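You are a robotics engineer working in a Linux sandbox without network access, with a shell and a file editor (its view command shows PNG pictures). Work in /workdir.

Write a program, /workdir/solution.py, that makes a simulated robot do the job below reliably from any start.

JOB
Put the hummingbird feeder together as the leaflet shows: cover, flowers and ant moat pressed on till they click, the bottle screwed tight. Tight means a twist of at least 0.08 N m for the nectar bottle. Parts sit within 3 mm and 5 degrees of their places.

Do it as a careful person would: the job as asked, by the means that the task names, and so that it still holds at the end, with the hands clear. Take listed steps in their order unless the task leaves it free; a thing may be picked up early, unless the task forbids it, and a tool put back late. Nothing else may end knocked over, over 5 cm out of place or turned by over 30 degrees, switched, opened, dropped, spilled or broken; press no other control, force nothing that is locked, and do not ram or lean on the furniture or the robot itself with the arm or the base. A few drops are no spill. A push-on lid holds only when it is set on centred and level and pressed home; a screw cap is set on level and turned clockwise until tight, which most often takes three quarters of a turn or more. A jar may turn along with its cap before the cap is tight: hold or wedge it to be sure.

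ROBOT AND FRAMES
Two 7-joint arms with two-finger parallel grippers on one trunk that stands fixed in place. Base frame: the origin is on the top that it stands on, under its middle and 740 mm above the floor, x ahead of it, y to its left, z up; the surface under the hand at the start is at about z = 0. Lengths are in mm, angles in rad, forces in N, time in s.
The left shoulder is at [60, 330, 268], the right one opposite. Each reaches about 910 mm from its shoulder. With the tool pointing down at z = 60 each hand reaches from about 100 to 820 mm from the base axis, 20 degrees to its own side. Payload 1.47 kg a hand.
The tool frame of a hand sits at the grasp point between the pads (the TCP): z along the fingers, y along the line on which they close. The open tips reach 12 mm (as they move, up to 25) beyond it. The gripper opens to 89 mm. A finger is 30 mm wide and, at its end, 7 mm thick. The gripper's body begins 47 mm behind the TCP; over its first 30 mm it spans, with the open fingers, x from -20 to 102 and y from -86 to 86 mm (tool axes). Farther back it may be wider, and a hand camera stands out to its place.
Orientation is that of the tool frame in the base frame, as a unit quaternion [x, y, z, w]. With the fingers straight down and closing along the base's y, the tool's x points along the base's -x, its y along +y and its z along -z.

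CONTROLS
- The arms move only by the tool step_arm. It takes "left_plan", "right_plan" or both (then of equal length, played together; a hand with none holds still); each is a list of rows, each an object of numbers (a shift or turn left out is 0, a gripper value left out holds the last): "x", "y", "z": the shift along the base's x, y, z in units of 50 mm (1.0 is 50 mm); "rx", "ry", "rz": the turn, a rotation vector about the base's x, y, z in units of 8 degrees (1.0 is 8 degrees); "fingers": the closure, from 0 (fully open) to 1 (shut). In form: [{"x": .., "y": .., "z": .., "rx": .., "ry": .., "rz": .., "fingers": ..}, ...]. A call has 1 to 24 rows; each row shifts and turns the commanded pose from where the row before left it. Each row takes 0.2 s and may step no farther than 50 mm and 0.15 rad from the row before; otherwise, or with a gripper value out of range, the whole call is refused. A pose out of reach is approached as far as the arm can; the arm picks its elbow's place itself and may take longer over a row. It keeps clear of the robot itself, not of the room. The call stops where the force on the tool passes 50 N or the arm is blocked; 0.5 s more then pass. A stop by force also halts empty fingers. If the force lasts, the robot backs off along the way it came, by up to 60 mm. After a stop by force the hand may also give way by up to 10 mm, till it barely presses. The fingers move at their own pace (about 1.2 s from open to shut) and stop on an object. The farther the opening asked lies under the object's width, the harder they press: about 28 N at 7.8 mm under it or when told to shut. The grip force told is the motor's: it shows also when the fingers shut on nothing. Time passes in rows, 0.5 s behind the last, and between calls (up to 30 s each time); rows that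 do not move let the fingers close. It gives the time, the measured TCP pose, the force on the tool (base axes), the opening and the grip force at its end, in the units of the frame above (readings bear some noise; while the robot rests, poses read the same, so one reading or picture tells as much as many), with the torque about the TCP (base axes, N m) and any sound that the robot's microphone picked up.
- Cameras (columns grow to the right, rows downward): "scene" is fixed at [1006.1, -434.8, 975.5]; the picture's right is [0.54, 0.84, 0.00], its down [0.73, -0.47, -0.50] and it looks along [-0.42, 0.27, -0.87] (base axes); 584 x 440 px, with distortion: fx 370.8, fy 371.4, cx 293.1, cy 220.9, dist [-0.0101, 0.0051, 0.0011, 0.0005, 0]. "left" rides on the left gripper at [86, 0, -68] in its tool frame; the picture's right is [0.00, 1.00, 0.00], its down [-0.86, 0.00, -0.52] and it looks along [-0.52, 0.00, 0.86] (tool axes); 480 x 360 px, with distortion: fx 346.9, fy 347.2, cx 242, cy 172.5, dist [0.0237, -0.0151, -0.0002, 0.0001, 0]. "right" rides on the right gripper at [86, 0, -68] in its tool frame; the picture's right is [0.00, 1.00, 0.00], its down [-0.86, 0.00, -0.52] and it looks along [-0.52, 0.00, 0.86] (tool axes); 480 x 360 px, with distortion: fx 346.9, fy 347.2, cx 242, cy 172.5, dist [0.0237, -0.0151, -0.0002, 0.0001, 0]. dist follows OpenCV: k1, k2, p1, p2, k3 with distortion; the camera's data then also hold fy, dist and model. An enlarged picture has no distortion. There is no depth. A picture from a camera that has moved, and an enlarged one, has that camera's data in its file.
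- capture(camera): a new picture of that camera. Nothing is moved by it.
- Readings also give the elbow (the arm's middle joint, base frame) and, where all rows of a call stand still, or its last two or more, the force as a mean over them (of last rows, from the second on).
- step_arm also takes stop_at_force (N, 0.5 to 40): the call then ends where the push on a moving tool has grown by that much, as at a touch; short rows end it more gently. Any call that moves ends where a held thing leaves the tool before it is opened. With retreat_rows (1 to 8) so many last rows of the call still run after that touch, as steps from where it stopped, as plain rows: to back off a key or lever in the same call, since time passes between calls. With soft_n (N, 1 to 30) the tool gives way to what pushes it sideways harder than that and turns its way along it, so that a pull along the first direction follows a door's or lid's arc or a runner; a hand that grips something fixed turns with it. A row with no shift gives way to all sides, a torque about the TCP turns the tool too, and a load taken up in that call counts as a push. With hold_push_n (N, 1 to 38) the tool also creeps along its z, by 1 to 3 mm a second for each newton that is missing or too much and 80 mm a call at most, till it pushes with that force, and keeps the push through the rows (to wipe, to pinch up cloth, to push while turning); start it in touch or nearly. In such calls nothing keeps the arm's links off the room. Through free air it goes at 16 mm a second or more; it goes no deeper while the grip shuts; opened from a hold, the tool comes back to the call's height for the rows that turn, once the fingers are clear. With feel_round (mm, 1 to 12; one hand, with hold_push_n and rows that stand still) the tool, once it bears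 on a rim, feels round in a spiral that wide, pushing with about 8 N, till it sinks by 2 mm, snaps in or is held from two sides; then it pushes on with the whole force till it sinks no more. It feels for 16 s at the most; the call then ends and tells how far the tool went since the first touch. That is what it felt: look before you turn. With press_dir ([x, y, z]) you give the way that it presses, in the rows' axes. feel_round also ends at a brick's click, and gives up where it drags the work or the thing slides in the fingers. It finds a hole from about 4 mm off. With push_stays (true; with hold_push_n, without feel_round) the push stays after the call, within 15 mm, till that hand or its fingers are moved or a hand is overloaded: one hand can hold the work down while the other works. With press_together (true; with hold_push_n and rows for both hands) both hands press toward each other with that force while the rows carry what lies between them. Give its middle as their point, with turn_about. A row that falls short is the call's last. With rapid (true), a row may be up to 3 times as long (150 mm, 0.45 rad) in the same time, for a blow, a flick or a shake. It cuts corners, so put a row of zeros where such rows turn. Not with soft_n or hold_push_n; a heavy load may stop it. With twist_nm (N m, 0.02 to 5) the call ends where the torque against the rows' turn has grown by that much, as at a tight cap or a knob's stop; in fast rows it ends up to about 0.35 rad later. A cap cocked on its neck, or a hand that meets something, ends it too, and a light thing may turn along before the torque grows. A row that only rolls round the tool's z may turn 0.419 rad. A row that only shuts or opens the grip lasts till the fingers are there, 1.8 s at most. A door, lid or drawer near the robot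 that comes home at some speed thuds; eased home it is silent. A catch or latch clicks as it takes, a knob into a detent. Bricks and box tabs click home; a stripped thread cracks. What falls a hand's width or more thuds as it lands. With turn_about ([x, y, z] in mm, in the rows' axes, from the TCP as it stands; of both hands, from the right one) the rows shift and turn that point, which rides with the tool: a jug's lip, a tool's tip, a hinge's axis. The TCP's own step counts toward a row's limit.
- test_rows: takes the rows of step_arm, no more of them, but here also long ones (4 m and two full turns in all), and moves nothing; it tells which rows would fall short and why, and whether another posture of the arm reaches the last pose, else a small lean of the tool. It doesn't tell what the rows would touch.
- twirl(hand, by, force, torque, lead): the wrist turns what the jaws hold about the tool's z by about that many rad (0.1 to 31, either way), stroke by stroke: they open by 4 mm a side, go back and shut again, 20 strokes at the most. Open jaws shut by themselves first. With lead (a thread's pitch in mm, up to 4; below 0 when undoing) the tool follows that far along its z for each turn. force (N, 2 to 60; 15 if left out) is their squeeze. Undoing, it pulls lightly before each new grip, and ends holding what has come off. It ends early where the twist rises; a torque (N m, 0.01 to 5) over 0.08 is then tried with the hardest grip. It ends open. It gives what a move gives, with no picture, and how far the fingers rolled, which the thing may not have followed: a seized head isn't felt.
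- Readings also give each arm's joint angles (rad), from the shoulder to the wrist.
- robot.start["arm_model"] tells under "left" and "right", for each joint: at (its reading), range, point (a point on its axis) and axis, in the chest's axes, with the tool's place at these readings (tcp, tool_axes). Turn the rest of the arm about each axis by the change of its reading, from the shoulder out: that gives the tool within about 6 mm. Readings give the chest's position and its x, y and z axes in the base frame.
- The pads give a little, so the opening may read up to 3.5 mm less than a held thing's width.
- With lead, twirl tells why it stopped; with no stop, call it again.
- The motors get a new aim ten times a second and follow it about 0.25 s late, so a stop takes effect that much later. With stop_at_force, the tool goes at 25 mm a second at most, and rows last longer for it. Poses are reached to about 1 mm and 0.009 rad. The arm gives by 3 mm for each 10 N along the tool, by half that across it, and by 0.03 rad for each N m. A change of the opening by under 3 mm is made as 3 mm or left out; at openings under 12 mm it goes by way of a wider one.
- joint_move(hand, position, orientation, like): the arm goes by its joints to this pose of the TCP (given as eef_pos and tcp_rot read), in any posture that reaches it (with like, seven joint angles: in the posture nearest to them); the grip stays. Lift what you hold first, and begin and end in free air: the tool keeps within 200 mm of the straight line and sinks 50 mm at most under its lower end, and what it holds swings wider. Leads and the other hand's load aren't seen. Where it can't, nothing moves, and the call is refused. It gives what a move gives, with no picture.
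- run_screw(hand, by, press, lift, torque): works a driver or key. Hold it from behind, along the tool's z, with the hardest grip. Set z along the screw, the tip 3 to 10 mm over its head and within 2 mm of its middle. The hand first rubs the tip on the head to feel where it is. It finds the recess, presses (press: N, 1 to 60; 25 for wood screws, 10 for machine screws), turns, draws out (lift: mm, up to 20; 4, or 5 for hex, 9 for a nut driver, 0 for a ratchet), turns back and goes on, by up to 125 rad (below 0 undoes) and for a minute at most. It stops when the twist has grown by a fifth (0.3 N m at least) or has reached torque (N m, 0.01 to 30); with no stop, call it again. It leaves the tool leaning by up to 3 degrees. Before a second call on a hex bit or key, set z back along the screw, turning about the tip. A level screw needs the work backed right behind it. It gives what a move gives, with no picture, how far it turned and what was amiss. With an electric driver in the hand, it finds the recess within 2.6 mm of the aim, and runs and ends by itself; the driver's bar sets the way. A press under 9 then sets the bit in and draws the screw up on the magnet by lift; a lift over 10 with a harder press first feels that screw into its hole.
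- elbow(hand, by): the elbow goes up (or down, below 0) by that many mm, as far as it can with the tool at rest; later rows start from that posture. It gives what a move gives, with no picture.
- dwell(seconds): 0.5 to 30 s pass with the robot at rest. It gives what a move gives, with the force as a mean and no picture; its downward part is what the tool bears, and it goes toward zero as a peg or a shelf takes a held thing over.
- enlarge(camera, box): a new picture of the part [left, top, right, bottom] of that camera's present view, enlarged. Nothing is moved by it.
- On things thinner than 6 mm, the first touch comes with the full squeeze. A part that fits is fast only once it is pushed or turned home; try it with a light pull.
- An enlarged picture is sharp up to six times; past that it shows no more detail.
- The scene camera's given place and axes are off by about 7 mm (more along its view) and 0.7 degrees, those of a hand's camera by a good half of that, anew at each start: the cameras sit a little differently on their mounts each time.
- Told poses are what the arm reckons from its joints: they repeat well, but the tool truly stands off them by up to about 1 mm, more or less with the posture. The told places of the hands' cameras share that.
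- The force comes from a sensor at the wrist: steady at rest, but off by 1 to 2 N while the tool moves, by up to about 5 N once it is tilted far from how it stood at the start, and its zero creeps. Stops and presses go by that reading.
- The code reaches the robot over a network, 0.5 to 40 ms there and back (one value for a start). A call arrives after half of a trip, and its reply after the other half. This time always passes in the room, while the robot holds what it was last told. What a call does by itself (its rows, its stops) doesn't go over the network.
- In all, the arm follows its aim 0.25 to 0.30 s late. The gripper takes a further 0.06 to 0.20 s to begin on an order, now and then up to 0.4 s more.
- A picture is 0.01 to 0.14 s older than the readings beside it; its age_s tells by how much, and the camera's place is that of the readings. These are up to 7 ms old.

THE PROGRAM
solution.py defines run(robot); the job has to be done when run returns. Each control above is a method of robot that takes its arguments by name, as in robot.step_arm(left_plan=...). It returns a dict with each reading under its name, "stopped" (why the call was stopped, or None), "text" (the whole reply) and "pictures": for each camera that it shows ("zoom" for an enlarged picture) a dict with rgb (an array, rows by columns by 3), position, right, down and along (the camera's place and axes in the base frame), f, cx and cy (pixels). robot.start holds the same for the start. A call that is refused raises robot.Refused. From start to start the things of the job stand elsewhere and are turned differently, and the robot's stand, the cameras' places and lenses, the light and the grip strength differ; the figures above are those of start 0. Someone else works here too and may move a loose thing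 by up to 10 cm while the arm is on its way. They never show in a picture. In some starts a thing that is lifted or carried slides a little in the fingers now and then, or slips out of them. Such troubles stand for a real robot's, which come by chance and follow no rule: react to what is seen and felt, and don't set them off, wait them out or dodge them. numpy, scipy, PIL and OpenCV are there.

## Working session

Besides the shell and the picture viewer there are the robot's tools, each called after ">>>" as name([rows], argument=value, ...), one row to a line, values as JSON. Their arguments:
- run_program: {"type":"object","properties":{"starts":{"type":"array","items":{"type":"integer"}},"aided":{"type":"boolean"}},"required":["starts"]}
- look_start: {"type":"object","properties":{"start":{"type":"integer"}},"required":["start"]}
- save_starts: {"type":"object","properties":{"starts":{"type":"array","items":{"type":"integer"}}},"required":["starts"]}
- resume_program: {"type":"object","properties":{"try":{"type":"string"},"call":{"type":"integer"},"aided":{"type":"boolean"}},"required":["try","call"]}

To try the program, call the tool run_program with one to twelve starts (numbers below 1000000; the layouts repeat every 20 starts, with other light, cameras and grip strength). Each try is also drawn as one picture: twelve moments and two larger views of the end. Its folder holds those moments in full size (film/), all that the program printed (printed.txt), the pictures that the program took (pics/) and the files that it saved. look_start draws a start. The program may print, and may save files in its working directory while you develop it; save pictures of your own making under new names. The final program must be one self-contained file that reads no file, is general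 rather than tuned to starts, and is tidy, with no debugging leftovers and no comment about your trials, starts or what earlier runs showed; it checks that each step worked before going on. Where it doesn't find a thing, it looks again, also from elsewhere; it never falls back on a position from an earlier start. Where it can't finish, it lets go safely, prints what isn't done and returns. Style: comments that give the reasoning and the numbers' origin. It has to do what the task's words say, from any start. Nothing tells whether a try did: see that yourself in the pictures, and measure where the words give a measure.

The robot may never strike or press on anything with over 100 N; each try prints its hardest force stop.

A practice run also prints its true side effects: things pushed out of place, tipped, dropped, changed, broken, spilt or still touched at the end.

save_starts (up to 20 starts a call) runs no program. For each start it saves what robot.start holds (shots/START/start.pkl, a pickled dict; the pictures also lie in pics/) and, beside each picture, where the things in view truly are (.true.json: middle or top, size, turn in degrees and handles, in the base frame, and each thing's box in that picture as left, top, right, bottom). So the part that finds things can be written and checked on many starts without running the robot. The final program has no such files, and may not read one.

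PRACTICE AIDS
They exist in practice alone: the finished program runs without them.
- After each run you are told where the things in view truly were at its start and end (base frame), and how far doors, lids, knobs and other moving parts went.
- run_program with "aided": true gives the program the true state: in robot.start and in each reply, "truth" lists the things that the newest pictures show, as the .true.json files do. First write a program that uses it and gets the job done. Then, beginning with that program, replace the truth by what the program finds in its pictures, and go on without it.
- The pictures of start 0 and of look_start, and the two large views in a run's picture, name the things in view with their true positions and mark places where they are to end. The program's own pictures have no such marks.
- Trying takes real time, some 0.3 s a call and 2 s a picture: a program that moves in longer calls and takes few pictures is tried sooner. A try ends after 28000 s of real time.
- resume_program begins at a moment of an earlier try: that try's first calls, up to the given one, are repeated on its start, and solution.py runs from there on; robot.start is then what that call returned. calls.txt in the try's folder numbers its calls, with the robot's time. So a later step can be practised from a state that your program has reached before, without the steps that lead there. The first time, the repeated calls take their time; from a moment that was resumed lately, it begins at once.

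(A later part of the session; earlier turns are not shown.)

```bash
cd /workdir; cat src/33_kinds* src/40_rig*
```

```text
# ---------------------------------------------------------------- what is known of each kind of part

@dataclass(eq=False)
class Grip:
    """A way to hold a part: tool poses in the part's frame that differ by a turn about its axis."""
    poses: list
    width: float  # what the jaws read on the part
    opening: float  # to come and go with
    cost: float
    seats: bool = True  # whether the part can be put into the feeder so

    def on(self, pose):
        """The tool's poses on a part. Being round, a lying one counts as rolled to x upward."""
        at, rotation = pose
        if lying(pose):
            rotation = leaning(tilt_of(pose), [azimuth(-rotation[:, 2])])[0]
        return [compose((at, rotation), each) for each in self.poses]


def side_grips(width, opening, low, tilts, radius=0.0, deeper=0.0, short=None, best=0.0, cost=0.0,
               seats=True, yaws=24):
    """Jaws that close square to the part's axis, at a radius from it. The fingers' lowest corner is
    at height low and short of the axis. A tilt above zero leans them with the camera underneath.
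    The 15 mm are half a finger's width."""
    grips = []
    for tilt in tilts:
        along = np.sin(tilt) * X - np.cos(tilt) * Z
        # The more the fingers lean, the nearer to the axis their lowest corner has to come.
        before = max(15 * (1 - abs(tilt) / 0.7), -4) if short is None else short
        tips = vec(np.sign(tilt) * (15 * abs(np.cos(tilt)) - before), radius, low + 15 * abs(np.sin(tilt)))
        pose = tips + (deeper - tip_reach(width)) * along, np.c_[np.cross(Y, along), Y, along]
        poses = [compose((np.zeros(3), turn(yaw * Z)), pose) for yaw in around(yaws)]
        grips.append(Grip(poses, width, opening, cost + 1.5 * abs(tilt - best), seats))
    return grips


def edge_grips():
    """Only the fingers' edge on a flower's bud, 3 to 5 mm of it: for one that stands by an arm."""
    return [grip for tilt, low, short in ((0.25, 10.8, 22), (0.35, 11.6, 17), (0.5, 11.9, 12))
            for grip in side_grips(13.8, 21, low, both_ways(tilt), short=short, cost=4, seats=False,
                                   yaws=48)]


def port_grips():
    """Jaws on one of the cover's ports, which reach it 40 mm farther off than those on its boss."""
    grip, = side_grips(19, 30, 14.5, [-1.1], cost=4, seats=False)
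    return [replace(grip, poses=[shifted(pose, port) for port in PORTS for pose in grip.poses])]


def petal_grips():
    """Jaws across a flower's two side petals. They pass outside all of it, so the fingers may come
    from any side of that line: straight down on it as it lies, or aslant to turn it over."""
    grips = []
    for angle, cost in ((1.53, 0.0), (0.72, 1.0), (2.16, 1.0)):
        along = vec(-np.sin(angle), 0, -np.cos(angle))
        at = PETALS[1] * X + 10.1 * Z + (4.5 - tip_reach(29.3)) * along  # the tips 4.5 mm past that line
        grips += [Grip([(at, np.c_[np.cross(side, along), side, along])], 29.3, 41, cost, False)
                  for side in (Y, -Y)]
    return grips


def rough_grips(tilt):
    """Jaws round all of a flower that lies at a tilt, at any heading: to get it out of a corner.
    For the tightest corners the fingers lean far over, or take it with their edge."""
    table = invert(FLOWER.standing(leaning(tilt, [0])[0], np.zeros(3)))
    grips = (side_grips(28, 41, 2.5, [0] + both_ways(0.45, 0.85, 1.2), cost=4, seats=False)
             + side_grips(28, 37, 2.5, both_ways(0.25), short=21, cost=6, seats=False))
    return [replace(grip, poses=[compose(table, pose) for pose in grip.poses]) for grip in grips]


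def leaning(tilt, yaws):
    """Rotations that tip a part over by tilt, its x axis upward, toward each of the yaws."""
    return [turn(yaw * Z) @ turn(-tilt * Y) for yaw in yaws]


def both_ways(*tilts):
    return [side * tilt for tilt in tilts for side in (1, -1)]


@dataclass(eq=False)
class Kind:
    name: str
    shape: Shape
    pattern: list  # how it looks from above, as bands for TopView.places
    rests: list  # for each way in which it can lie, its rotations at several yaws
    grips: list = ()
    lay: tuple = (0.0,)  # the tilts at which it is handier than as it lay, the best first
    back: float = 55.0  # how far the fingers draw back to be clear of it
    seat: float = 0.0  # the height of its foot in the finished feeder
    entry: float = 0.0  # how far above its seat it first meets the feeder
    loose: float = 0.0  # how far above its seat it stops till it is pressed or screwed
    tamp: tuple = ()  # the opening and the height at which the finger tips can bear on its top
    snags: list = ()  # columns on it that the fingers must miss
    half: float = 0.0  # half the length of its pattern's middle line
    tries: int = 3  # how many of the best-covering yaws are worth a fit
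    enough: float = 0.55  # the share of its contour that shows that it is there


UPRIGHT = [[np.eye(3)]]
# A flower stands on either end, or lies on its petals and its stem (41 degrees) or bud (124).
FLOWER_RESTS = [[rotation @ turn(roll * Z)
                 for rotation in leaning(tilt, around(yaws)) for roll in around(15)[:3]]
                for tilt, yaws in ((0, 1), (0.72, 16), (2.16, 16), (np.pi, 1))]
DISC = [('red', 0, 55, 1), ('red', 70, 82, -1)]
# Widths and heights follow from the shapes. Each opening leaves 4 to 9 mm a side: more than a close-up
# errs by, yet little enough to get between things. The basin is taken by its wall, the ring by its
# rim, the cover by its boss, a flower by its bud, the bottle and the moat round their bodies.
KINDS = {kind.name: kind for kind in (
    # Seen from above, only the dark hole in its middle tells the cover from the basin.
    Kind('basin', BASIN, DISC + [('dark', 0, 11, -0.3)], UPRIGHT,
         side_grips(5.5, 22, 23, [0] + both_ways(0.35, 0.6), radius=57.5)),
    Kind('ring', RING, [('dark', 80, 91, 1), ('dark', 100, 112, -1), ('dark', 20, 50, -1)], UPRIGHT,
         side_grips(8, 19, 7, [0] + both_ways(0.35, 0.6), radius=86.5), seat=18.4, entry=20,
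         snags=[(*r * heading(a)[:2], 3, 16) for a in around(6) for r in (68, 74, 80)]),
    Kind('cover', COVER, DISC, [leaning(0, around(24)[:6])],
         side_grips(38.8, 50, 15, (0, 0.4, -0.4, -0.7, -1.0)) + port_grips(),
         seat=30, entry=8.5, loose=2.3, tamp=(20, 30), tries=6,
         snags=[(0, 0, 19, 30)] + [(*port[:2], 9.5, 24) for port in PORTS]),
    Kind('flower', FLOWER, [('yellow', 0, 11, 1), ('yellow', 20, 30, -0.7)], FLOWER_RESTS,
         side_grips(13.8, 25, 13.2, [0] + both_ways(0.25, 0.5, 0.75), best=0.25)
         + side_grips(13.8, 21, 16, [0] + both_ways(0.5), best=0.25, cost=1)
         + side_grips(13.8, 21, 13.2, both_ways(1.1), cost=3, seats=False)
         + edge_grips() + petal_grips() + rough_grips(0.72) + rough_grips(2.16),
         lay=(0, 0.9), seat=45, entry=9, loose=1.5, tamp=(0, 24.7), enough=0.65),
    # The bottle goes in only with the camera on the neck's side, where it sees neck and boss.
    Kind('bottle', BOTTLE, [('pink', 0, 22, 1), ('pink', 36, 46, -1)],
         [leaning(np.pi / 2 + lean, around(20)) for lean in (0, 0.2, -0.2)],
         side_grips(53.6, 72, 52, (0.8, 1.05), deeper=3)
         + side_grips(53.6, 72, 52, both_ways(np.pi / 2, 1.2, 1.95, 2.3), deeper=3, seats=False)
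         + side_grips(27.5, 38, -12, both_ways(np.pi / 2, 1.95, 2.3), deeper=3, cost=4, seats=False)
         + side_grips(53.6, 64, 78, both_ways(np.pi / 2, 1.2, 0.8, 0.5), deeper=3, cost=4, seats=False),
         lay=(), back=85, seat=44.5, entry=15.5, loose=8.5, half=25, tries=4, enough=0.6),
    # From far under a held moat the camera would not see the feeder.
    Kind('moat', MOAT, [('red', 0, 24, 1), ('red', 36, 48, -1)], UPRIGHT + [leaning(np.pi / 2, around(12))],
         side_grips(54.5, 70, 17, (0, -0.4, 0.4, -0.8, -1.1), best=-0.1)
         + side_grips(54.5, 70, 17, (0.8, 1.1), seats=False),
         seat=152, entry=12.5, loose=1.5, tamp=(0, 56)),
    Kind('board', BOARD, [('wood', 0, 32, 1), ('wood', 42, 56, -1)], UPRIGHT, half=137),
)}


# ---------------------------------------------------------------- moving and looking

# In transit the hand stays over all that may lie on the table unseen.
UNSEEN = np.array([[0, 0, 5000, 45.0]])


def other(hand):
    return 'left' if hand == 'right' else 'right'


def outward(hand):
    return np.sign(SHOULDER[hand][1])


def from_shoulder(hand, places):
    return np.linalg.norm((places - SHOULDER[hand])[..., :2], axis=-1)


def camera_pose(at, along):
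    """The tool pose that puts its camera at a place, looking along a way, with the picture level."""
    along = unit(along)
    right = unit(np.cross(Z, along))
    return compose((at, np.c_[right, np.cross(along, right), along]), invert(CAMERA_MOUNT))


def drawn_back(pose, by):
    return shifted(pose, -by * pose[1][:, 2])


class Rig:
    """The robot with its latest readings and what is known to be in its way. One arm works at a
    time; the other waits, folded up high."""

    def __init__(self, robot):
        self.robot, self.now, self.parked = robot, dict(robot.start), set()
        self.clicked = False  # whether a click was heard since a part was last brought to its seat
        self.fits = 0  # how many push fits hold, by their sounds: they snap home and pop apart
        self.zero = {hand: np.zeros(3) for hand in HANDS}  # what the force sensors read untouched
        self.correction = {hand: NO_CORRECTION for hand in HANDS}
        self.calibration = {hand: 0.0 for hand in HANDS}
        self.mount = {hand: compose(invert(self.pose(hand)), told_pose(robot.start['pictures'][hand]))
                      for hand in HANDS}
        self.load = {hand: NO_BALLS for hand in HANDS}
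        self.waiting = {hand: self.balls(hand)[:5] for hand in HANDS}  # each arm as last parked
        self.trail = {hand: [] for hand in HANDS}  # both ends of each leg since the arm was parked
        self.barred = {hand: [] for hand in HANDS}  # postures in which it met something unknown
        self.obstacles = {}
        # No wall stands within these discs (x, y, radius): round the mast, round the arms' feet,
        # which need this room to turn, round the hands as they started and straight ahead.
        self.free = [(0, 0, 125), (480, 0, 250)]
        for hand in HANDS:
            self.free += [(*SHOULDER[hand][:2], 190), (*self.pose(hand)[0][:2], 120),
                          (400, 300 * outward(hand), 200)]

    def call(self, control, **arguments):
        """Every control goes through here, so that no reading and no sound is missed."""
        reply = getattr(self.robot, control)(**arguments)
        self.now.update(reply)
        heard = str(reply.get('heard'))
        self.clicked |= 'snap' in heard
        self.fits += heard.count('snap') - heard.count('pop')
        return reply

    def pose(self, hand):
        rotation = Rotation.from_quat(self.now[hand + '_tcp_rot']).as_matrix()
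        return np.array(self.now[hand + '_eef_pos']), rotation

    def joints(self, hand):
        return np.array(self.now[hand + '_joint angles'])

    def width(self, hand):
        return self.now[hand + '_gripper_width']

    def twist(self, hand):
        return self.now[hand + '_wrist_torque'][2]

    def force(self, hand):
        return self.now[hand + '_force'] - self.zero[hand]

    def force_at_rest(self, hand):
        self.call('dwell', seconds=0.5)
        return self.force(hand)

    def tare(self, hand):
        """The sensor's zero creeps, and shifts with the tool's tilt and load."""
        self.zero[hand] += self.force_at_rest(hand)

    def balls(self, hand):
        (at, rotation), load = self.pose(hand), self.load[hand]
        return np.vstack([robot_balls(hand, self.joints(hand), self.width(hand)),
                          np.c_[at + load[:, :3] @ rotation.T, load[:, 3]]])

    def columns(self, without=()):
        return np.vstack([NO_BALLS] + [each for thing, each in self.obstacles.items()
                                       if thing not in without])

    def space(self, hand, width=None, without=(), extra=NO_BALLS, loaded=True, planning=False):
        """The room for one arm. For planning, the other arm counts as parked."""
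        columns = np.vstack([extra, self.columns(without)])
        second = self.waiting[other(hand)] if planning else self.balls(other(hand))
        fixed = np.vstack([MAST_BALLS, second])
        return Space(hand, self.width(hand) if width is None else width, columns, fixed,
                     np.array(self.free, float), self.load[hand] if loaded else NO_BALLS, self.barred[hand])

    def free_hands(self, place):
        """The empty hands, first the one that is handier for a place or is at work already. An arm has
        the most freedom from 290 to 550 mm from its shoulder."""
        return sorted((hand for hand in HANDS if not len(self.load[hand])), key=lambda hand: (
            max(abs(from_shoulder(hand, place) - 420), 130) + 100 * (hand in self.parked)))

    def use(self, hand):
        self.park(other(hand))
        self.parked.discard(hand)

    def park(self, hand, best=0.9):
        """Folds an arm up with its hand over all else, if it can be turned outward by the best angle."""
        if hand not in self.parked:
            options = list(product((0.9, 0.45, 0.0), around(6)))
            ways = [[(SHOULDER[hand] + 210 * heading(out * outward(hand)) + 290 * Z, turn(yaw * Z) @ DOWN)]
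                    for out, yaw in options]
            try:
                self.reach(hand, ways, np.array([2 * abs(out - best) for out, _ in options]))
            except NoWay:
                if not self.trail[hand]:
                    raise
                self.retrace(hand)
                return self.park(hand, best)
            self.parked.add(hand)
            self.waiting[hand], self.trail[hand] = self.balls(hand), []

    def retrace(self, hand):
        """Backs out of a tight corner along the last two legs, which were free on the way in."""
        earlier, last = self.trail[hand][:-4], self.trail[hand][-4:]
        for joints in last[::-1]:
            self.leg(hand, joints)
        self.trail[hand] = earlier

    def reach(self, hand, ways, extra_costs=0.0, space=None, least_gap=0.0):
        """Travels to the first pose of the cheapest of the ways and returns that way's index. Plain
        paths with 12 mm to spare come first, searched and tighter ones after them."""
        costs, joints = (space or self.space(hand)).postures(ways, self.joints(hand), least_gap)
        costs = costs + extra_costs
        order = [int(i) for i in np.argsort(costs) if np.isfinite(costs[i])]
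        for count, spare, search in ((4, 12, False), (1, 12, True), (4, 5, False), (3, 3, True)):
            for i in order[:count]:
                legs = self.space(hand, extra=UNSEEN).path(self.joints(hand), joints[i],
                                                           self.trail[hand][-10:], spare, search)
                if legs and all(self.leg(hand, each) for each in legs):
                    return i
        raise NoWay(f'the {hand} hand finds no way there')

    def leg(self, hand, joints, splits=3):
        """Goes to a posture along the straight line in joint space, in halves if need be. False if
        that is refused. Where the arm meets something, it goes back and shuns that posture."""
        start = self.joints(hand)
        if not bulges(hand, start, joints):
            with suppress(self.robot.Refused):
                stopped = self.joint_move(hand, joints)
                if stopped and 'left the tool' not in stopped:
                    self.barred[hand].append(self.joints(hand))
                    self.joint_move(hand, start)
                if stopped:
                    raise Failed(f'the {hand} arm was stopped: {stopped}')
                self.trail[hand] += [start, joints]
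                return True
        return splits > 0 and all(self.leg(hand, end, splits - 1) for end in ((start + joints) / 2, joints))

    def joint_move(self, hand, joints):
        position, rotation = tool_at(hand, joints)
        return self.call('joint_move', hand=hand, position=position.tolist(), like=joints.tolist(),
                         orientation=Rotation.from_matrix(rotation).as_quat().tolist())['stopped']

    def step(self, hand, rows, **options):
        """Plays rows and says why they were stopped, if they were."""
        return self.call('step_arm', **{hand + '_plan': rows}, **options)['stopped']

    def rows(self, hand, pose):
        """A straight line as rows in step_arm's units, well within a row's 50 mm and 0.15 rad."""
        at, rotation = self.pose(hand)
        shift, spin = pose[0] - at, turn_between(rotation, pose[1])
        count = int(np.ceil(max(length(shift) / 30, length(spin) / 0.12, 1)))
        values = np.r_[shift / 50, np.degrees(spin) / 8] / count
        return [dict(zip(('x', 'y', 'z', 'rx', 'ry', 'rz'), values.tolist()))] * min(count, 24)

    def line(self, hand, pose):
        stopped = self.step(hand, self.rows(hand, pose))
        if 'left the tool' in str(stopped):  # no obstacle; the opening tells what is still held
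            stopped = self.step(hand, self.rows(hand, pose))
        if stopped:
            raise Failed(f'the {hand} arm was stopped: {stopped}')

    def shift(self, hand, by):
        self.line(hand, shifted(self.pose(hand), by))

    def feel(self, hand, pose, force=3.5):
        """Goes straight to a pose unless it touches something. Returns how far short it ended. The
        force is just over the 2 N by which the sensor errs in motion."""
        self.step(hand, self.rows(hand, pose), stop_at_force=force)
        return length(pose[0] - self.pose(hand)[0])

    def push(self, hand, force):
        """Bears straight down with a force, which lasts till the next move."""
        self.step(hand, [{}] * 2, hold_push_n=force, press_dir=[0, 0, -1])

    def roll(self, hand, angle, step, **options):
        """Turns the hand about the upright, clockwise from above, in rows of at most step rad."""
        count = min(int(abs(angle) / step) + 1, 24)
        row = {'rz': -np.degrees(np.clip(angle / count, -step, step)) / 8}
        return self.step(hand, [row] * count, **options)

    def spin(self, hand):
        """The last joint's angle, counted clockwise from above when the fingers point down."""
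        return self.joints(hand)[6] * SENSE[hand][6]

    def free_roll(self, hand, without):
        """The least and the most spin to which the hand can roll from where it is."""
        spins = np.linspace(-2.9, 2.9, 59)
        joints = np.tile(self.joints(hand), (len(spins), 1))
        joints[:, 6] = spins * SENSE[hand][6]
        blocked = spins[self.space(hand, without=without).gaps(joints).min(0) < 3]
        first = blocked[blocked < self.spin(hand)].max(initial=-3.0) + 0.1
        last = blocked[blocked >= self.spin(hand)].min(initial=3.0) - 0.1
        if last - first < 1.9:  # a stroke of 1 rad, and 0.9 rad in hand for tightening
            raise NoWay(f'the {hand} hand has no room to turn')
        return first, last

    def fingers(self, hand, width):
        self.step(hand, [{'fingers': float(np.clip(1 - width / OPEN, 0, 1))}])

    def view_of(self, hand, picture):
        balls = {each: self.balls(each) for each in HANDS}
        if hand not in HANDS:
            return View(picture, balls)
        return View(picture, balls, hand, self.correction[hand], self.mount[hand], self.width(hand))

    def capture(self, camera):
        return self.view_of(camera, self.call('capture', camera=camera)['pictures'][camera])

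    def enlarge(self, hand, box):
        reply = self.call('enlarge', camera=hand, box=[float(edge) for edge in box])
        return self.view_of(hand, reply['pictures']['zoom'])

    def close_up(self, hand, point, size):
        """An enlarged picture, at least size mm wide and high, round a point. It is sharp to six times."""
        picture = self.robot.start['pictures'][hand]
        at, axes = compose(compose(self.pose(hand), self.mount[hand]), self.correction[hand])
        x, y, depth = (point - at) @ axes
        high, wide = picture['rgb'].shape[:2]
        half = vec(wide, high) / 2 * np.clip(picture['f'] * size / max(depth, 1) / high, 1 / 6, 1)
        middle = vec(picture['cx'], picture['cy']) + picture['f'] * vec(x, y) / max(depth, 1)
        middle = np.clip(middle, half, vec(wide, high) - half)
        view = self.enlarge(hand, np.r_[middle - half, middle + half])
        view.far = depth
        return view

    def calibrate(self, hand):
        """Finds how the camera truly sits from where it shows the open fingers, which stand in the
        picture's lower corners. Before a dark background it is tried again at the next stop."""
        if self.calibration[hand] > 0.9 or self.width(hand) < OPEN - 2:
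            return
        views = [self.enlarge(hand, box) for box in ((0, 210, 200, 360), (280, 210, 480, 360))]
        for view in views:
            view.robot_mask[:] = 0
        tool, camera = views[0].tool, (views[0].at, views[0].axes)
        # The camera may sit 10 mm off, but the fit only holds on to edges within about 3 mm.
        steps = (0, 4, -4, 8, -8)
        for off in sorted((vec(right, 0, along) for right in steps for along in steps), key=length):
            seen, share = fit(fingers_shape(self.width(hand)), shifted(tool, camera[1] @ off), views,
                              (4, 4, 4, 0.005, 0.005, 0.005), (7, 5, 3, 2, 1, 0.6), tool[1])
            if share > self.calibration[hand]:
                self.calibration[hand] = share
                truly = compose(tool, compose(invert(seen), camera))
                self.correction[hand] = compose(invert(views[0].told), truly)
            if share > 0.9:
                return

    def aim(self, hand, point, distance, spread, shunned=()):
        """Puts the camera at a distance from a point, with a free sight of all within spread mm of
        it, and if it can not from the shunned directions. From 60 degrees up, a part shows both its
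        top and its side. Returns the direction that it looks from."""
        sides = np.array([heading(yaw) * np.cos(up) + Z * np.sin(up)
                          for yaw in around(12) for up in (1.3, 1.05, 0.8, 0.55)])
        space = self.space(hand)
        steps = np.linspace(0.3, 0.9, 9)
        sight = point + distance * steps[:, None] * sides[:, None]
        widths = spread * (1 - steps)
        robot = np.vstack([space.fixed, self.balls(hand)[:5]])
        blocked = -np.minimum(space.room_gaps(sight, widths).min((0, 2)), ball_gaps(sight, widths, robot))
        costs = 2 * np.abs(np.arcsin(sides[:, 2]) - 1.05) + 0.15 * np.clip(blocked, 0, 40)
        for side in shunned:
            costs += 1.5 * (sides @ side > 0.85)
        ways = [[camera_pose(point + side * distance, -side)] for side in sides]
        return sides[self.reach(hand, ways, costs, least_gap=12)]
```

```bash
cd /workdir; cat src/50_table*
```

```text
# ---------------------------------------------------------------- keeping track of the parts

# Where each hand's camera surveys from, 540 mm up (x, y outward, heading in degrees): ahead, out
# to its own side, back at the robot's feet and across the middle.
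SURVEY_STOPS = (400, 250, 12), (370, 250, 100), (590, 260, 180), (380, 400, -90)
NOT_SURVEYED = np.array([[0, 0, 5000, 290.0]])  # higher than the leaflet
# Places to choose from for setting a part down: those that both arms reach.
SPOTS = np.array([(x, y, 0.0) for x in range(100, 720, 15) for y in range(-450, 451, 15)])


class Part:
    """One thing on the table. Its pose is None while it is missing, and rough till a close view
    bears it out."""

    def __init__(self, kind):
        self.kind, self.shape, self.name = kind, kind.shape, kind.name
        self.pose = self.view = None
        self.last_place = None  # where it was before it went missing
        self.missed_at = []  # where it was looked for in vain
        self.seen_from = []  # the directions of the close looks so far
        self.misses = []  # the hands and grips that were tried on it
        self.taken_from = []  # the tool's rotations in those tries
        self.laid_at = []  # where it was put down so far
        self.given_room_by = []  # the things that were moved out of its way
        self.leeway = 150  # whoever laid it down had this much room for a hand round it
        self.failures = 0  # how often in a row it was not got hold of
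        self.tries = self.doubts = 0

    @property
    def place(self):
        return self.shape.middle(self.pose)

    def doubt(self, why):
        """A picture that doesn't bear the part out stops the work on it. But the light may be at
        fault, so each third time the fingers' touch has to do."""
        self.doubts += 1
        if self.doubts % 3:
            raise Failed(f'the {self.name} {why}')


class Table:
    """Where the parts are, loose or mounted in the feeder, and how they are found again."""

    def __init__(self, rig):
        self.rig, self.leaflet = rig, None
        names = ('basin', 'ring', 'cover', 'bottle', 'moat', 'board') + ('flower',) * 4
        self.parts = [Part(KINDS[name]) for name in names]
        self.basin, self.ring, self.cover, self.bottle, self.moat, self.board = self.parts[:6]
        self.flowers = self.parts[6:]
        self.frame = np.zeros(3), np.eye(3)  # the feeder's foot, with x toward a port of the cover
        self.mounted = {}  # for each part in the feeder, where its foot is in that frame
        # The table's edge is not measured; between places where something stands, there is table.
        self.standing_room = [(0, 0)] + [SHOULDER[hand][:2] for hand in HANDS]

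    @property
    def anchor(self):
        """The mounted part that shows best where the feeder is."""
        return [part for part in (self.basin, self.ring, self.cover) if part in self.mounted][-1]

    def note(self, part, pose, view=None):
        """Records a pose, with the view that bears it out. Without one it gets 5 mm more room."""
        if part in self.mounted:
            return self.note_mounted(part, pose, view)
        part.pose, part.view = pose, view
        if pose is None:
            self.rig.obstacles.pop(part, None)
        else:
            self.rig.obstacles[part] = part.shape.columns(pose) + (view is None) * vec(0, 0, 5, 5)
        if view is not None:
            self.rig.free.append((*part.place[:2], part.leeway))

    def note_mounted(self, part, pose, view):
        """The feeder counts as standing where it was, till a close view shows it elsewhere."""
        if view is None:
            part.pose = pose or compose(self.frame, (self.mounted[part], np.eye(3)))
        elif part is self.cover:
            self.set_frame(pose[0], turn(azimuth(pose[1][:, 0]) * Z))
        else:
            self.set_frame(pose[0], self.frame[1])

    def set_frame(self, place, rotation):
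        self.frame = place * (1, 1, 0), rotation
        for part, seat in self.mounted.items():
            self.mount(part, seat)

    def mount(self, part, seat):
        self.mounted[part] = seat
        part.pose = compose(self.frame, (seat, np.eye(3)))
        self.rig.obstacles[part] = part.shape.columns(part.pose)

    def unmount(self, part):
        del self.mounted[part]
        self.note(part, part.pose)

    def seats(self, part):
        """Where a part can go, in the feeder's frame: on the axis, or in a port that is free."""
        if part not in self.flowers:
            return [part.kind.seat * Z]
        return [port + part.kind.seat * Z for port in PORTS
                if all(length((seat - port)[:2]) > 1 for seat in self.mounted.values())]

    def place_of(self, seat):
        return self.frame[0] + self.frame[1] @ seat

    def floors(self, part):
        """A function that gives the heights on which the part can lie at a place, likeliest first: on the
        board, the cover, its own seat, the table or the ring's spokes. Within 10 mm of an edge both
        sides count."""
        def heights(place):
            if part in self.mounted:
                return [self.mounted[part][2]]
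            raised = []  # heights, each with how far inside its edge the place is
            if self.board.pose is not None and part is not self.board:
                local = (place - self.board.pose[0]) @ self.board.pose[1]
                raised.append((12.0, (vec(172.5, 35) - np.abs(local[:2])).min()))
            off_axis = length((place - self.frame[0])[:2])
            if self.cover in self.mounted:
                raised.append((43.0, 63 - off_axis))
            for seat in self.seats(part) if self.mounted else ():
                apart = length((place - self.place_of(seat))[:2])
                raised.append((seat[2] + part.kind.loose, -apart / 2))
            on_spokes = self.ring in self.mounted and part in self.flowers and 53 < off_axis < 100
            return (sorted((height for height, inside in raised if inside > -10), reverse=True)
                    + [0.0] * all(inside < 10 for _, inside in raised) + [33.0] * on_spokes)
        return heights

    def spot_costs(self, places, part, room, ignored=()):
        """How bad places are for setting a part down with room mm round its middle. Both hands
        should get there with the fingers down (290 to 600 mm from their shoulders), and turn all round
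        with their cameras without meeting what is tall. Each shortfall has its mm per unit of cost."""
        columns = self.rig.columns([part, *ignored])
        beside = np.linalg.norm(places[:, None, :2] - columns[:, :2], axis=-1) - columns[:, 2]
        known = np.array(self.standing_room, float)
        shortfalls = (
            (room - beside.min(1, initial=room), 12),  # the fingers' room
            (part.shape.size / 2 + 10 - beside.min(1, initial=room), 1),  # the part's own
            (175 - beside[:, columns[:, 3] > 100].min(1, initial=175), 15),
            (240 - np.linalg.norm(places, axis=1), 15),  # the mast
            (50 + outside_by(known[outline_of(known)], places[:, :2]), 20),  # the table's edge
            *((np.abs(from_shoulder(hand, places) - 445) - 155, 25) for hand in HANDS))
        return sum(np.maximum(short, 0) / per_unit for short, per_unit in shortfalls)

    def neighbours(self, part, within):
        """The other parts that lie within some mm of a part's middle, the nearest first."""
        gaps = {each: (np.linalg.norm(columns[:, :2] - part.place[:2], axis=1) - columns[:, 2]).min()
                for each, columns in self.rig.obstacles.items() if each in self.parts and each is not part}
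        return sorted((each for each in gaps if gaps[each] < within), key=gaps.get)

    def free_spot(self, part, near, room):
        """The best place a little way from a given one, and its cost. One that has not helped the
        part before is the worse for it."""
        away = np.linalg.norm((SPOTS - near)[:, :2], axis=1)
        costs = self.spot_costs(SPOTS, part, room) + np.abs(away - 70) / 1000
        for place in part.laid_at:
            costs += 2 * (np.linalg.norm((SPOTS - place)[:, :2], axis=1) < 60)
        return SPOTS[costs.argmin()], costs.min()

    def survey(self):
        """Looks over all that the arms can reach, in stereo pairs that also show what is tall. The
        last view is the scene camera's, which helps where a hand's camera is overexposed."""
        rig, pairs = self.rig, []
        rig.obstacles.setdefault('tall', NOT_SURVEYED)
        for hand in sorted(HANDS, key=lambda each: each in rig.parked):
            rig.use(hand)
            scene = rig.capture('scene')  # the second time round both arms are out of its way
            stops = [(vec(x, y * outward(hand), 540), np.radians(way * outward(hand)))
                     for x, y, way in SURVEY_STOPS]
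            while stops:  # each pair looks 52 degrees down, from two places 60 mm apart
                poses = [camera_pose(at, heading(way + aside) * 0.62 - Z * 0.79)
                         for at, way in stops for aside in (0, 0.25, -0.25)]
                ways = [[shifted(pose, side * 30 * pose[1][:, 1]) for side in sides]
                        for pose in poses for sides in ((1, -1), (-1, 1))]
                try:
                    choice = rig.reach(hand, ways, np.tile([0, 0, 0.6, 0.6, 0.6, 0.6], len(stops)))
                except NoWay:
                    break  # the other stops overlap these
                rig.calibrate(hand)
                first = rig.capture(hand)
                rig.line(hand, ways[choice][1])
                pairs.append((first, rig.capture(hand)))
                del stops[choice // 6]
        if not pairs:
            raise Failed('no camera gets a view of the table')
        if not self.mounted:
            self.leaflet, rig.obstacles['tall'] = tall_things(pairs)
            if self.leaflet is not None:
                self.standing_room += [corner[:2] for corner in self.leaflet[:2]]
        return [view for pair in pairs for view in pair] + [scene]

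    def take_stock(self):
        """Finds all things roughly, and the board finely, as flowers lie on it and right beside it."""
        views = self.survey()
        self.spot(views, [part for part in self.parts if part.pose is None])
        if self.board.pose is not None:
            sockets = self.board.place + SOCKETS @ self.board.pose[1].T
            views.sort(key=lambda view: -view.shows(sockets).sum() * view.pixels_per_mm(sockets[1]))
            any(self.refine_board(view) for view in views[:4])

    def refine_board(self, view):
        """Its long edges fit as well end for end or slid along, so those are tried too. The fit wins
        that has the most points borne out, less those that are not."""
        (at, rotation), found = self.board.pose, []
        for end, slide in product((0, np.pi), [0] + both_ways(10, 20, 32)):
            pose, share = fit(BOARD, (at + slide * rotation[:, 0], rotation @ turn(end * Z)), [view],
                              (10, 10, 0.2, 0.002, 0.002, 0.05), (12, 8, 5, 3, 2))
            shown = view.shows(outline_points(BOARD, pose, view)).sum()
            found.append((pose, shown * (share - 0.3 - 0.01 * end - length(pose[0] - at) / 1000), share))
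        pose, _, share = best_of(found)
        return self.accept(self.board, pose, share, view)

    def spot(self, views, parts, bounds=REACHED):
        """Gives each missing part the best place in the views that nothing else explains. A third of
        its pattern's full score is worth a close look."""
        alike = {part.shape.colour for part in parts if part not in self.mounted}
        for view in views:
            for each in self.mounted:
                if each.shape.colour in alike:
                    view.hide(each.shape, each.pose, 6)
        top = TopView(views, self.leaflet, *bounds)
        if self.mounted:
            top.vouch_for(self.frame[0], 100)
        places = {kind: top.places(kind.pattern, kind.half) for kind in {each.kind for each in parts}}
        for part in parts:
            def merit(found):
                score, place, _ = found
                for each in self.parts:
                    if (each.pose is not None and each not in self.mounted
                            and each.shape.colour == part.shape.colour
                            and length((each.place - place)[:2]) < each.shape.size / 2):
                        score -= 1 if each.kind is part.kind or each.view is not None else 0.3
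                return score - self.is_mounted_at(part, place, 45)

            def rank(found):
                return merit(found) - 0.25 * sum(length((at - found[1])[:2]) < 30 for at in part.missed_at)

            likely = [found for found in places[part.kind] if merit(found) > 0.33]
            best = max(likely, key=rank, default=None)
            if best is not None:
                self.guess(part, best[1], turn(best[2] * Z) @ part.kind.rests[0][0])
                self.standing_room.append(best[1][:2])

    def is_mounted_at(self, part, place, within):
        """Whether another part of its kind sits in the feeder there. To pull at that one would lift
        the whole feeder."""
        return any(length((self.place_of(seat) - place)[:2]) < within
                   for each, seat in self.mounted.items() if each.kind is part.kind and each is not part)

    def guess(self, part, place, rotation):
        self.note(part, part.shape.standing(rotation, place, self.floors(part)(place)[0]))

    def look_at(self, place, distance, spread, shunned=()):
        """Aims an empty hand's camera at a place. Returns the hand, if one gets a view of it, and
        the side that it looks from."""
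        for hand in self.rig.free_hands(place):
            self.rig.use(hand)
            for farther in (1, 1.5, 2.2):
                try:
                    return hand, self.rig.aim(hand, place, distance * farther, spread, shunned)
                except NoWay:
                    continue
        return None, None

    def searches(self, part):
        """Views in which to seek a missing part, each with the corners of what they show well: twice
        from higher up over its last place, then of the whole table for a few guesses, and last the
        scene camera's alone."""
        sides = []
        for _ in range(0 if part.last_place is None else 2):
            hand, side = self.look_at(part.last_place, 400, 100, sides)
            if hand:
                sides.append(side)
                yield [self.rig.capture(hand)], (part.last_place[:2] - 330, part.last_place[:2] + 330)
        views = self.survey()
        yield from [(views, REACHED)] * 3 + [(views[-1:], REACHED)] * 2

    def locate(self, part):
        """Looks closely at a part, and seeks it if it isn't where it was."""
        if part.pose is not None:
            part.last_place = part.place * (1, 1, 0)
            if self.study(part):
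                return
        if part in self.flowers and any(each in self.mounted for each in self.flowers):
            self.locate_feeder()  # to tell it from those in the feeder, which may have shifted
        for views, bounds in self.searches(part):
            self.spot(views, [part], bounds)
            if part.pose is not None and self.study(part):
                return
        raise Missing(f'the {part.name} is nowhere to be seen')

    def locate_feeder(self):
        self.locate(self.ring if self.ring in self.mounted else self.basin)

    def look_round(self, place):
        """Looks anew at the loose parts that someone may have moved to a place, by up to 100 mm."""
        for part in self.parts:
            if (part.pose is not None and part not in self.mounted and part is not self.board
                    and length((part.place - place)[:2]) < 130 + part.shape.size / 2):
                self.locate(part)

    def study(self, part):
        """Takes a close look at a part, and at what lies so near that the fingers must mind it. At this
        distance the part fits the picture and the fingers stay over it."""
        size = part.shape.size
        hand, side = self.look_at(part.place, 165 + 0.55 * size, size / 2, part.seen_from[-2:])
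        part.seen_from += [side] * bool(hand)
        if not hand or not self.identify(part, hand):
            part.missed_at.append(part.place)
            self.note(part, None)
            return False
        for each in self.neighbours(part, size / 2 + 30):
            if each is self.board or (each.view is None and each not in self.mounted):
                self.identify(each, hand)
        # In the feeder the cover's outline merges with the basin's, so the ring has to lead to it.
        if part is self.ring and self.cover in self.mounted:
            self.follow(self.cover, hand, (3, 2, 1.2))
        return True

    def close_up(self, part, hand, margin):
        """A picture of a part without what stands before it, is mounted over it or looks like it."""
        view = self.rig.close_up(hand, part.place, part.shape.size + margin)
        order = list(self.mounted)
        rank = order.index(part) if part in order else len(order)
        for each in self.parts:
            if each is part or each.pose is None or (each.view is None and each not in order):
                continue
            if each.kind is part.kind or each in order[rank:]:
                view.hide(each.shape, each.pose)
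            elif part not in order or each not in order:
                view.hide(each.shape, each.pose, before=part.place)
        return view

    def identify(self, part, hand):
        """Finds a part anew, at or near its place, in a picture from where the hand is."""
        view = self.close_up(part, hand, 60)
        if part is self.board:
            return self.refine_board(view)
        pose, share = recognise(part.kind, view, part.place, self.floors(part))
        return self.accept(part, spokes_turned(pose, view) if part is self.ring else pose, share, view)

    def confirm(self, part, hand):
        """Sees that a loose part is still as it was, if enough of it shows from where the hand is."""
        view = self.close_up(part, hand, 50)
        return shown_share(part.shape, part.pose, view) < 0.35 or self.accept(
            part, *measure(part.shape, part.pose, view, self.floors(part)), view)

    def follow(self, part, hand, reaches, held=None):
        """Measures a mounted part anew, looking past the part that the hand holds."""
        view = self.close_up(part, hand, 20)
        if held is not None:
            view.hide(held.part.shape, compose(view.tool, held.pose))
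        level = 6, 6, 0.3, 0.003, 0.003  # the feeder may have slid or turned, but not tipped
        pose, share = fit(part.shape, part.pose, [view], (*level, 0.15), reaches)
        if part is self.cover:
            rotation = ports_turned(pose, self.frame[1], view, self.seats(self.flowers[0]))
            pose, share = fit(COVER, (pose[0], rotation), [view], (*level, 0.001), (2, 1.2))
        return self.accept(part, pose, share, view)

    def track(self, hand, held=None):
        """Measures where the feeder is now. For the moat the bottle tells it better still, as that
        is half as far from the camera."""
        found = self.follow(self.anchor, hand, (12, 8, 5, 3, 2, 1.2), held)
        if found and (self.moat in self.mounted or held and held.part is self.moat):
            self.follow(self.bottle, hand, (5, 3, 2, 1.2), held)
        return found

    def accept(self, part, pose, share, view):
        """Records a fit if enough of its contour is borne out, and says so."""
        good = share > part.kind.enough and not self.is_mounted_at(part, part.shape.middle(pose), 22)
        if good:
            self.note(part, pose, view)
        return good
```

```bash
cd /workdir; sed -n 1,350p src/60_job*
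```

```text
# ---------------------------------------------------------------- the job

LIFT = 55.0  # takes a part over the others, which stand up to 56 mm high
HOVER = 25.0  # how far over the feeder a part waits while both are measured
TRIES = 8  # for each step: enough to make room, to lay the part anew, and for several mishaps


@dataclass
class Held:
    part: Part
    hand: str
    grip: Grip
    width: float  # what the jaws read when they had shut on it
    origin: tuple  # the tool's pose then

    def __post_init__(self):
        self.pose = compose(invert(self.origin), self.part.pose)  # the part's, in the tool frame
        self.gripped = self.pose  # kept till it slides, so that small errors of sight don't add up


@dataclass
class Target:
    """Somewhere to put a part: a seat in the feeder, or else a place on the table."""
    place: np.ndarray
    tilt: float = 0.0  # None for as it lay
    cost: float = 0.0
    seat: np.ndarray = None
    awkward: tuple = (0,) * len(COMPASS)  # what it costs later if its top points each of those ways


def pick_ways(part, grip, pose=None):
    """Ways in to the part and up with it, and their costs: the jaws had best close level, and
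    otherwise than in an earlier try."""
    grasps = grip.on(pose or part.pose)
    ways = [[drawn_back(grasp, part.kind.back), grasp, shifted(grasp, LIFT * Z)] for grasp in grasps]
    tried = [sum(length(turn_between(grasp[1], each)) < 0.4 for each in part.taken_from) for grasp in grasps]
    return ways, np.array([1.5 * abs(grasp[1][2, 1]) for grasp in grasps]) + 0.7 * np.array(tried)


def put_rotations(held, tilt):
    """The rotations in which a held part can be put down at a tilt, or without one as it lay."""
    if tilt is None:
        return [turn(yaw * Z) @ held.origin[1] @ held.pose[1] for yaw in around(16)]
    axis = held.pose[1][:, 2]
    across = unit(np.cross(Y, axis))
    jaws_level = np.c_[across, np.cross(axis, across), axis].T @ held.pose[1]
    return [rotation @ jaws_level for each in {tilt, -tilt} for rotation in leaning(each, around(16))]


def put_ways(held, targets):
    """Ways down to the targets with a held part and back without it, and their costs."""
    kind, gripper, ways, costs = held.part.kind, hand_balls(held.grip.opening), [], []
    for target in targets:
        for rotation in put_rotations(held, target.tilt):
            resting = kind.shape.standing(rotation, target.place, target.place[2])
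            tool = compose(resting, invert(held.pose))
            # Where the fingers would meet the table first, the part drops the last few mm.
            lowest = (tool[0][2] + gripper[:, :3] @ tool[1][2] - gripper[:, 3]).min()
            drop = np.clip(1.5 - lowest, 0, 6)
            tool = shifted(tool, drop * Z)
            # The way down goes by touch, so it begins over all that may have been moved there.
            rise = max(kind.entry + HOVER, LIFT + 5 - target.place[2])
            ways.append([shifted(tool, rise * Z), tool, drawn_back(tool, kind.back)])
            lean = COMPASS @ rotation[:, 2]
            costs.append(target.cost + 0.1 * drop + lean.max() * target.awkward[lean.argmax()])
    return ways, np.array(costs)


def sweep_way(start, shift):
    """Down to a pose, along the table and up again."""
    return [shifted(start, by) for by in (LIFT * Z, 0 * Z, shift / 2, shift, shift + LIFT * Z)]


def nudge_ways(table, flower):
    """Ways for the shut fingers to push a flower, upright or leaning, and their costs. They start
    33 mm before its middle, clear of the petals, and stay 3 mm over what it lies on."""
    fingers, ways, costs = fingers_shape(0).points - tip_reach(0) * Z, [], []
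    place = vec(*flower.place[:2], flower.shape.lowest(flower.pose))
    ends = sum(table.spot_costs(place + far * COMPASS, flower, 60) for far in (35, 70))
    for (way, cost), back, aside, roll in product(zip(COMPASS, ends), (0, 0.45, 0.9), (0, 0.4, -0.4),
                                                  around(4)):
        rotation = turn(azimuth(way) * Z) @ turn(aside * X) @ turn(-back * Y) @ turn(roll * Z) @ DOWN
        tips = place - 33 * way - 22 * aside * np.cross(Z, way) + (3 - (fingers @ rotation[2]).min()) * Z
        ways.append(sweep_way((tips - tip_reach(0) * rotation[:, 2], rotation), 80 * way))
        costs.append(cost + back + abs(aside))
    return ways, np.array(costs)


class Job:
    """The steps of the leaflet. Each is a method that says whether it is done, and is called again
    till it is, so that after any mishap the work goes on from what is then seen."""

    def __init__(self, robot):
        self.rig = Rig(robot)
        self.table = Table(self.rig)
        self.held = None
        self.home = set()  # the parts that have clicked or are tight

    def run(self):
        """Goes through the steps as far as they work, clears the hands and tells what is not done."""
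        table = self.table
        steps = [('finding the parts', self.find_parts, 1),
                 ('the ring', self.lay_ring, 1),
                 ('the cover', lambda: self.click_in([table.cover]), 1),
                 ('the flowers', self.add_flowers, 3),
                 ('the bottle', self.screw_in, 1),
                 ('the ant moat', lambda: self.click_in([table.moat]), 1)]
        while steps and self.persist(*steps[0]):
            del steps[0]
        self.persist('clearing the hands', self.clear_hands, 1)
        undone = [step[0] for step in steps] + ['a part that came loose again'] * (self.loose_fits() > 0)
        print('Not done: ' + ', '.join(undone) if undone else 'The feeder is assembled.')

    def persist(self, name, step, patience):
        """Calls a step till it is done. A fit or a plan that breaks down is one more mishap."""
        mishap = None
        for _ in range(TRIES * patience):
            try:
                if mishap:
                    self.recover()
                if isinstance(mishap, Blocked):
                    self.table.look_round(mishap.place)
                mishap = None
                if step():
                    return True
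            except (Failed, self.rig.robot.Refused, ValueError, IndexError, cv2.error) as why:
                print(f'{name}: {why}')
                mishap = why
        return False

    # ------------------------------------------------------------ the steps

    def find_parts(self):
        """Lifts both hands over the leaflet's height first, as its place is not known yet."""
        for hand in HANDS:
            height = self.rig.pose(hand)[0][2]
            if height < 325:
                self.rig.shift(hand, (330 - height) * Z)
        self.table.take_stock()
        return True

    def lay_ring(self):
        """Stands the basin where both hands can work on it, with 120 mm of room for the ring and the
        fingers, and lays the ring over it."""
        table = self.table
        basin, ring = table.basin, table.ring
        if basin not in table.mounted:
            table.locate(basin)
            here = basin.pose[0] * (1, 1, 0)
            site, cost = table.free_spot(basin, here, 120)
            cramped = table.spot_costs(here[None], basin, 120, [ring])[0] > cost + 1
            if cramped and self.move(basin, site):
                return False
            table.frame = here, np.eye(3)
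            table.mount(basin, np.zeros(3))
        table.locate(ring)
        # The ring gives no click. It is on when it is seen to lie level on the basin's flange, within
        # less than the 3 mm and 5 degrees that are asked. Lying so, the basin's wall centres it.
        seat = table.seats(ring)[0]
        off = ring.pose[0] - table.place_of(seat)
        if abs(off[2]) < 2 and length(off[:2]) < 12 and tilt_of(ring.pose) < 0.03:
            table.mount(ring, seat)
            table.note(ring, ring.pose, ring.view)
            return True
        if self.bring(ring):
            self.release()
            table.unmount(ring)
        return False

    def add_flowers(self):
        """A bottle that lies on the drying board rolls far at the least jolt, so it is laid on the
        table before the flowers are taken from round it. Flat on the table, it keeps its middle
        22 mm or more from the board."""
        table, bottle = self.table, self.table.bottle
        if bottle.tries < 3 and bottle.pose is not None and table.board in table.neighbours(bottle, 15):
            bottle.tries += 1
            table.locate(bottle)
            self.move(bottle, self.handy_spot(bottle, bottle.place))
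        return self.click_in(table.flowers)

    def click_in(self, parts):
        """Gets one more of the parts home, and says whether that was the last."""
        table = self.table
        part = min((each for each in parts if each not in self.home),
                   key=lambda each: (each not in table.mounted, each.pose is None, each.tries))
        part.tries += 1
        if part not in table.mounted:
            self.find(part)
            if not self.bring(part):
                return False
            self.press(self.held.hand, part)
            self.release()
        if self.loose_fits(part):
            self.tamp(part)
        if not self.rig.clicked:
            table.unmount(part)
            raise Failed(f'the {part.name} does not click')
        self.settle(part)
        if self.home.issuperset(parts):
            self.mend()
        return self.home.issuperset(parts)

    def loose_fits(self, *joining):
        """How many clicks are still to be heard, of the parts that were home and of any more."""
        return max(sum(bool(part.kind.tamp) for part in self.home.union(joining)) - self.rig.fits, 0)

    def mend(self):
        """If something was heard to pop apart, presses one part after the other till it clicks."""
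        for part in list(self.table.mounted):
            if part.kind.tamp and self.loose_fits():
                try:
                    self.tamp(part)
                except Failed:
                    self.recover()

    def screw_in(self):
        """Stands the bottle in the cover's boss, takes it anew from above and turns it tight."""
        table = self.table
        if table.bottle not in table.mounted:
            table.locate(table.bottle)
            if not self.bring(table.bottle):
                return False
            self.release()
        self.screw(table.bottle)
        self.settle(table.bottle)
        return True

    def clear_hands(self):
        self.recover()
        for hand in sorted(HANDS, key=lambda each: each in self.rig.parked):
            self.rig.park(hand)
        return True

    def settle(self, part):
        """Records a part as fully home."""
        self.table.mount(part, self.table.mounted[part] * (1, 1, 0) + part.kind.seat * Z)
        self.home.add(part)

    # ------------------------------------------------------------ taking and putting down

    def pick_space(self, part, hand, grip, planning=False):
        """The room for taking a part, of which only the snags count as in the way."""
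        at, rotation = part.pose
        snags = [(*(at + rotation @ (x, y, 0))[:2], radius, at[2] + top)
                 for x, y, radius, top in part.kind.snags]
        return self.rig.space(hand, grip.opening, [part], np.reshape(snags, (-1, 4)), planning=planning)

    def plan(self, part, targets):
        """The hand, grip and target that cost least from taking a part to putting it, or None."""
        options = [(grip.cost + 0.4 * rank + part.misses.count((hand, grip)), hand, grip, target)
                   for rank, hand in enumerate(self.rig.free_hands(part.place))
                   for grip in part.kind.grips for target in targets
                   if grip.seats or target.seat is None]
        best, least, picks = None, np.inf, {}
        for cost, hand, grip, target in sorted(options, key=lambda each: each[0] + each[3].cost):
            if cost + target.cost + 0.3 > least:
                break  # no later option can be much better
            if (hand, grip) not in picks:
                ways, costs = pick_ways(part, grip)
                space = self.pick_space(part, hand, grip, planning=True)
                costs = costs + space.postures(ways, least_gap=0.5)[0]
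                grasp = ways[costs.argmin()][1]
                picks[hand, grip] = costs.min(), Held(part, hand, grip, grip.width, grasp)
            taking, held = picks[hand, grip]
            if cost + target.cost + taking + 0.3 < least:
                ways, costs = put_ways(held, [target])
                space = self.rig.space(hand, grip.opening, [part], planning=True)
                cost += taking + (space.postures(ways, least_gap=0.5)[0] + costs).min()
                if cost < least:
                    best, least = (hand, grip, target), cost
        return best

    def rests(self, part, place):
        """Targets on the table. With its top toward the robot a part is the easier to take again."""
        awkward = 0.5 + 0.5 * COMPASS @ unit(place)
        if part is self.table.bottle:
            awkward += self.retaking_costs(part, place)
        return [Target(place, tilt, 3 * rank, awkward=awkward)
                for rank, tilt in enumerate((*part.kind.lay, None))]

    def retaking_costs(self, bottle, place):
        """Few grips bring the bottle into the feeder, so they are tried out for each way in which it
        can be laid. As it may roll a little, the neighbouring ways count too."""
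        costs = np.full(len(COMPASS), 8.0)
        poses = [BOTTLE.standing(each, place) for each in leaning(np.pi / 2, around(len(COMPASS), np.pi))]
        for hand, grip in product(HANDS, (grip for grip in bottle.kind.grips if grip.seats)):
            ways = [way for pose in poses for way in pick_ways(bottle, grip, pose)[0]]
            space = self.rig.space(hand, grip.opening, [bottle], loaded=False, planning=True)
            taking = space.postures(ways, least_gap=3)[0]
            costs = np.minimum(costs, taking.reshape(len(poses), -1).min(1))
        return (np.roll(costs, 1) + 2 * costs + np.roll(costs, -1)) / 4

    def handy_spot(self, part, near):
        """A free place for a part, with 45 mm for an open finger all round it."""
        return self.table.free_spot(part, near, part.shape.size / 2 + 45)[0]

    def bring(self, part):
        """Takes a part into its seat and keeps hold of it there. If no grip allows that, it is only
        laid down more handily or given more room, and the answer is False."""
        table = self.table
        if part.failures < 3:
            seats = [Target(table.place_of(seat), seat=seat) for seat in table.seats(part)]
            plan = self.plan(part, seats)
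            if plan is not None:
                self.pick(part, *plan[:2])
                self.insert(plan[2].seat)
                return True
            if self.move(part, self.handy_spot(part, part.place)):
                return False
        part.failures = 0
        self.make_room(part)
        return False

    def move(self, part, place):
        """Lays a part down at a place on the table. False if no hand can."""
        targets = self.rests(part, place)
        plan = self.plan(part, targets)
        if plan is not None:
            self.pick(part, *plan[:2])
            part.laid_at.append(place)
            self.put_down(targets)
        return plan is not None

    def pick(self, part, hand, grip):
        """Takes a part and lifts it. It is looked at once more from the last stop, as it may have been
        moved meanwhile, and the last of the way goes by touch. The jaws' reading tells a miss."""
        rig, table = self.rig, self.table
        rig.use(hand)
        rig.fingers(hand, grip.opening)
        part.misses.append((hand, grip))  # if it is needed again, this grip did not do
        part.failures += 1
        choice = rig.reach(hand, *pick_ways(part, grip), self.pick_space(part, hand, grip), 0.5)
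        part.taken_from.append(rig.pose(hand)[1])
        if not table.confirm(part, hand):
            part.doubt('is no longer as it was')
        way = pick_ways(part, grip)[0][choice]
        if np.isinf(self.pick_space(part, hand, grip).postures([way], least_gap=-2)[0][0]):
            raise Failed(f'the {part.name} has shifted too far for this grip')
        grasp = way[1]
        rig.line(hand, drawn_back(grasp, part.kind.back - 10))
        if rig.feel(hand, grasp, 5) > 3:
            raise Failed(f'the fingers met something on their way to the {part.name}')
        rig.fingers(hand, 0)
        width = rig.width(hand)
        if not 0.6 * grip.width < width < grip.width + 4:
            rig.fingers(hand, grip.opening)
            raise Failed(f'the fingers missed the {part.name}')
        # Along the tool's y the jaws have centred the part, whatever the arm missed by.
```

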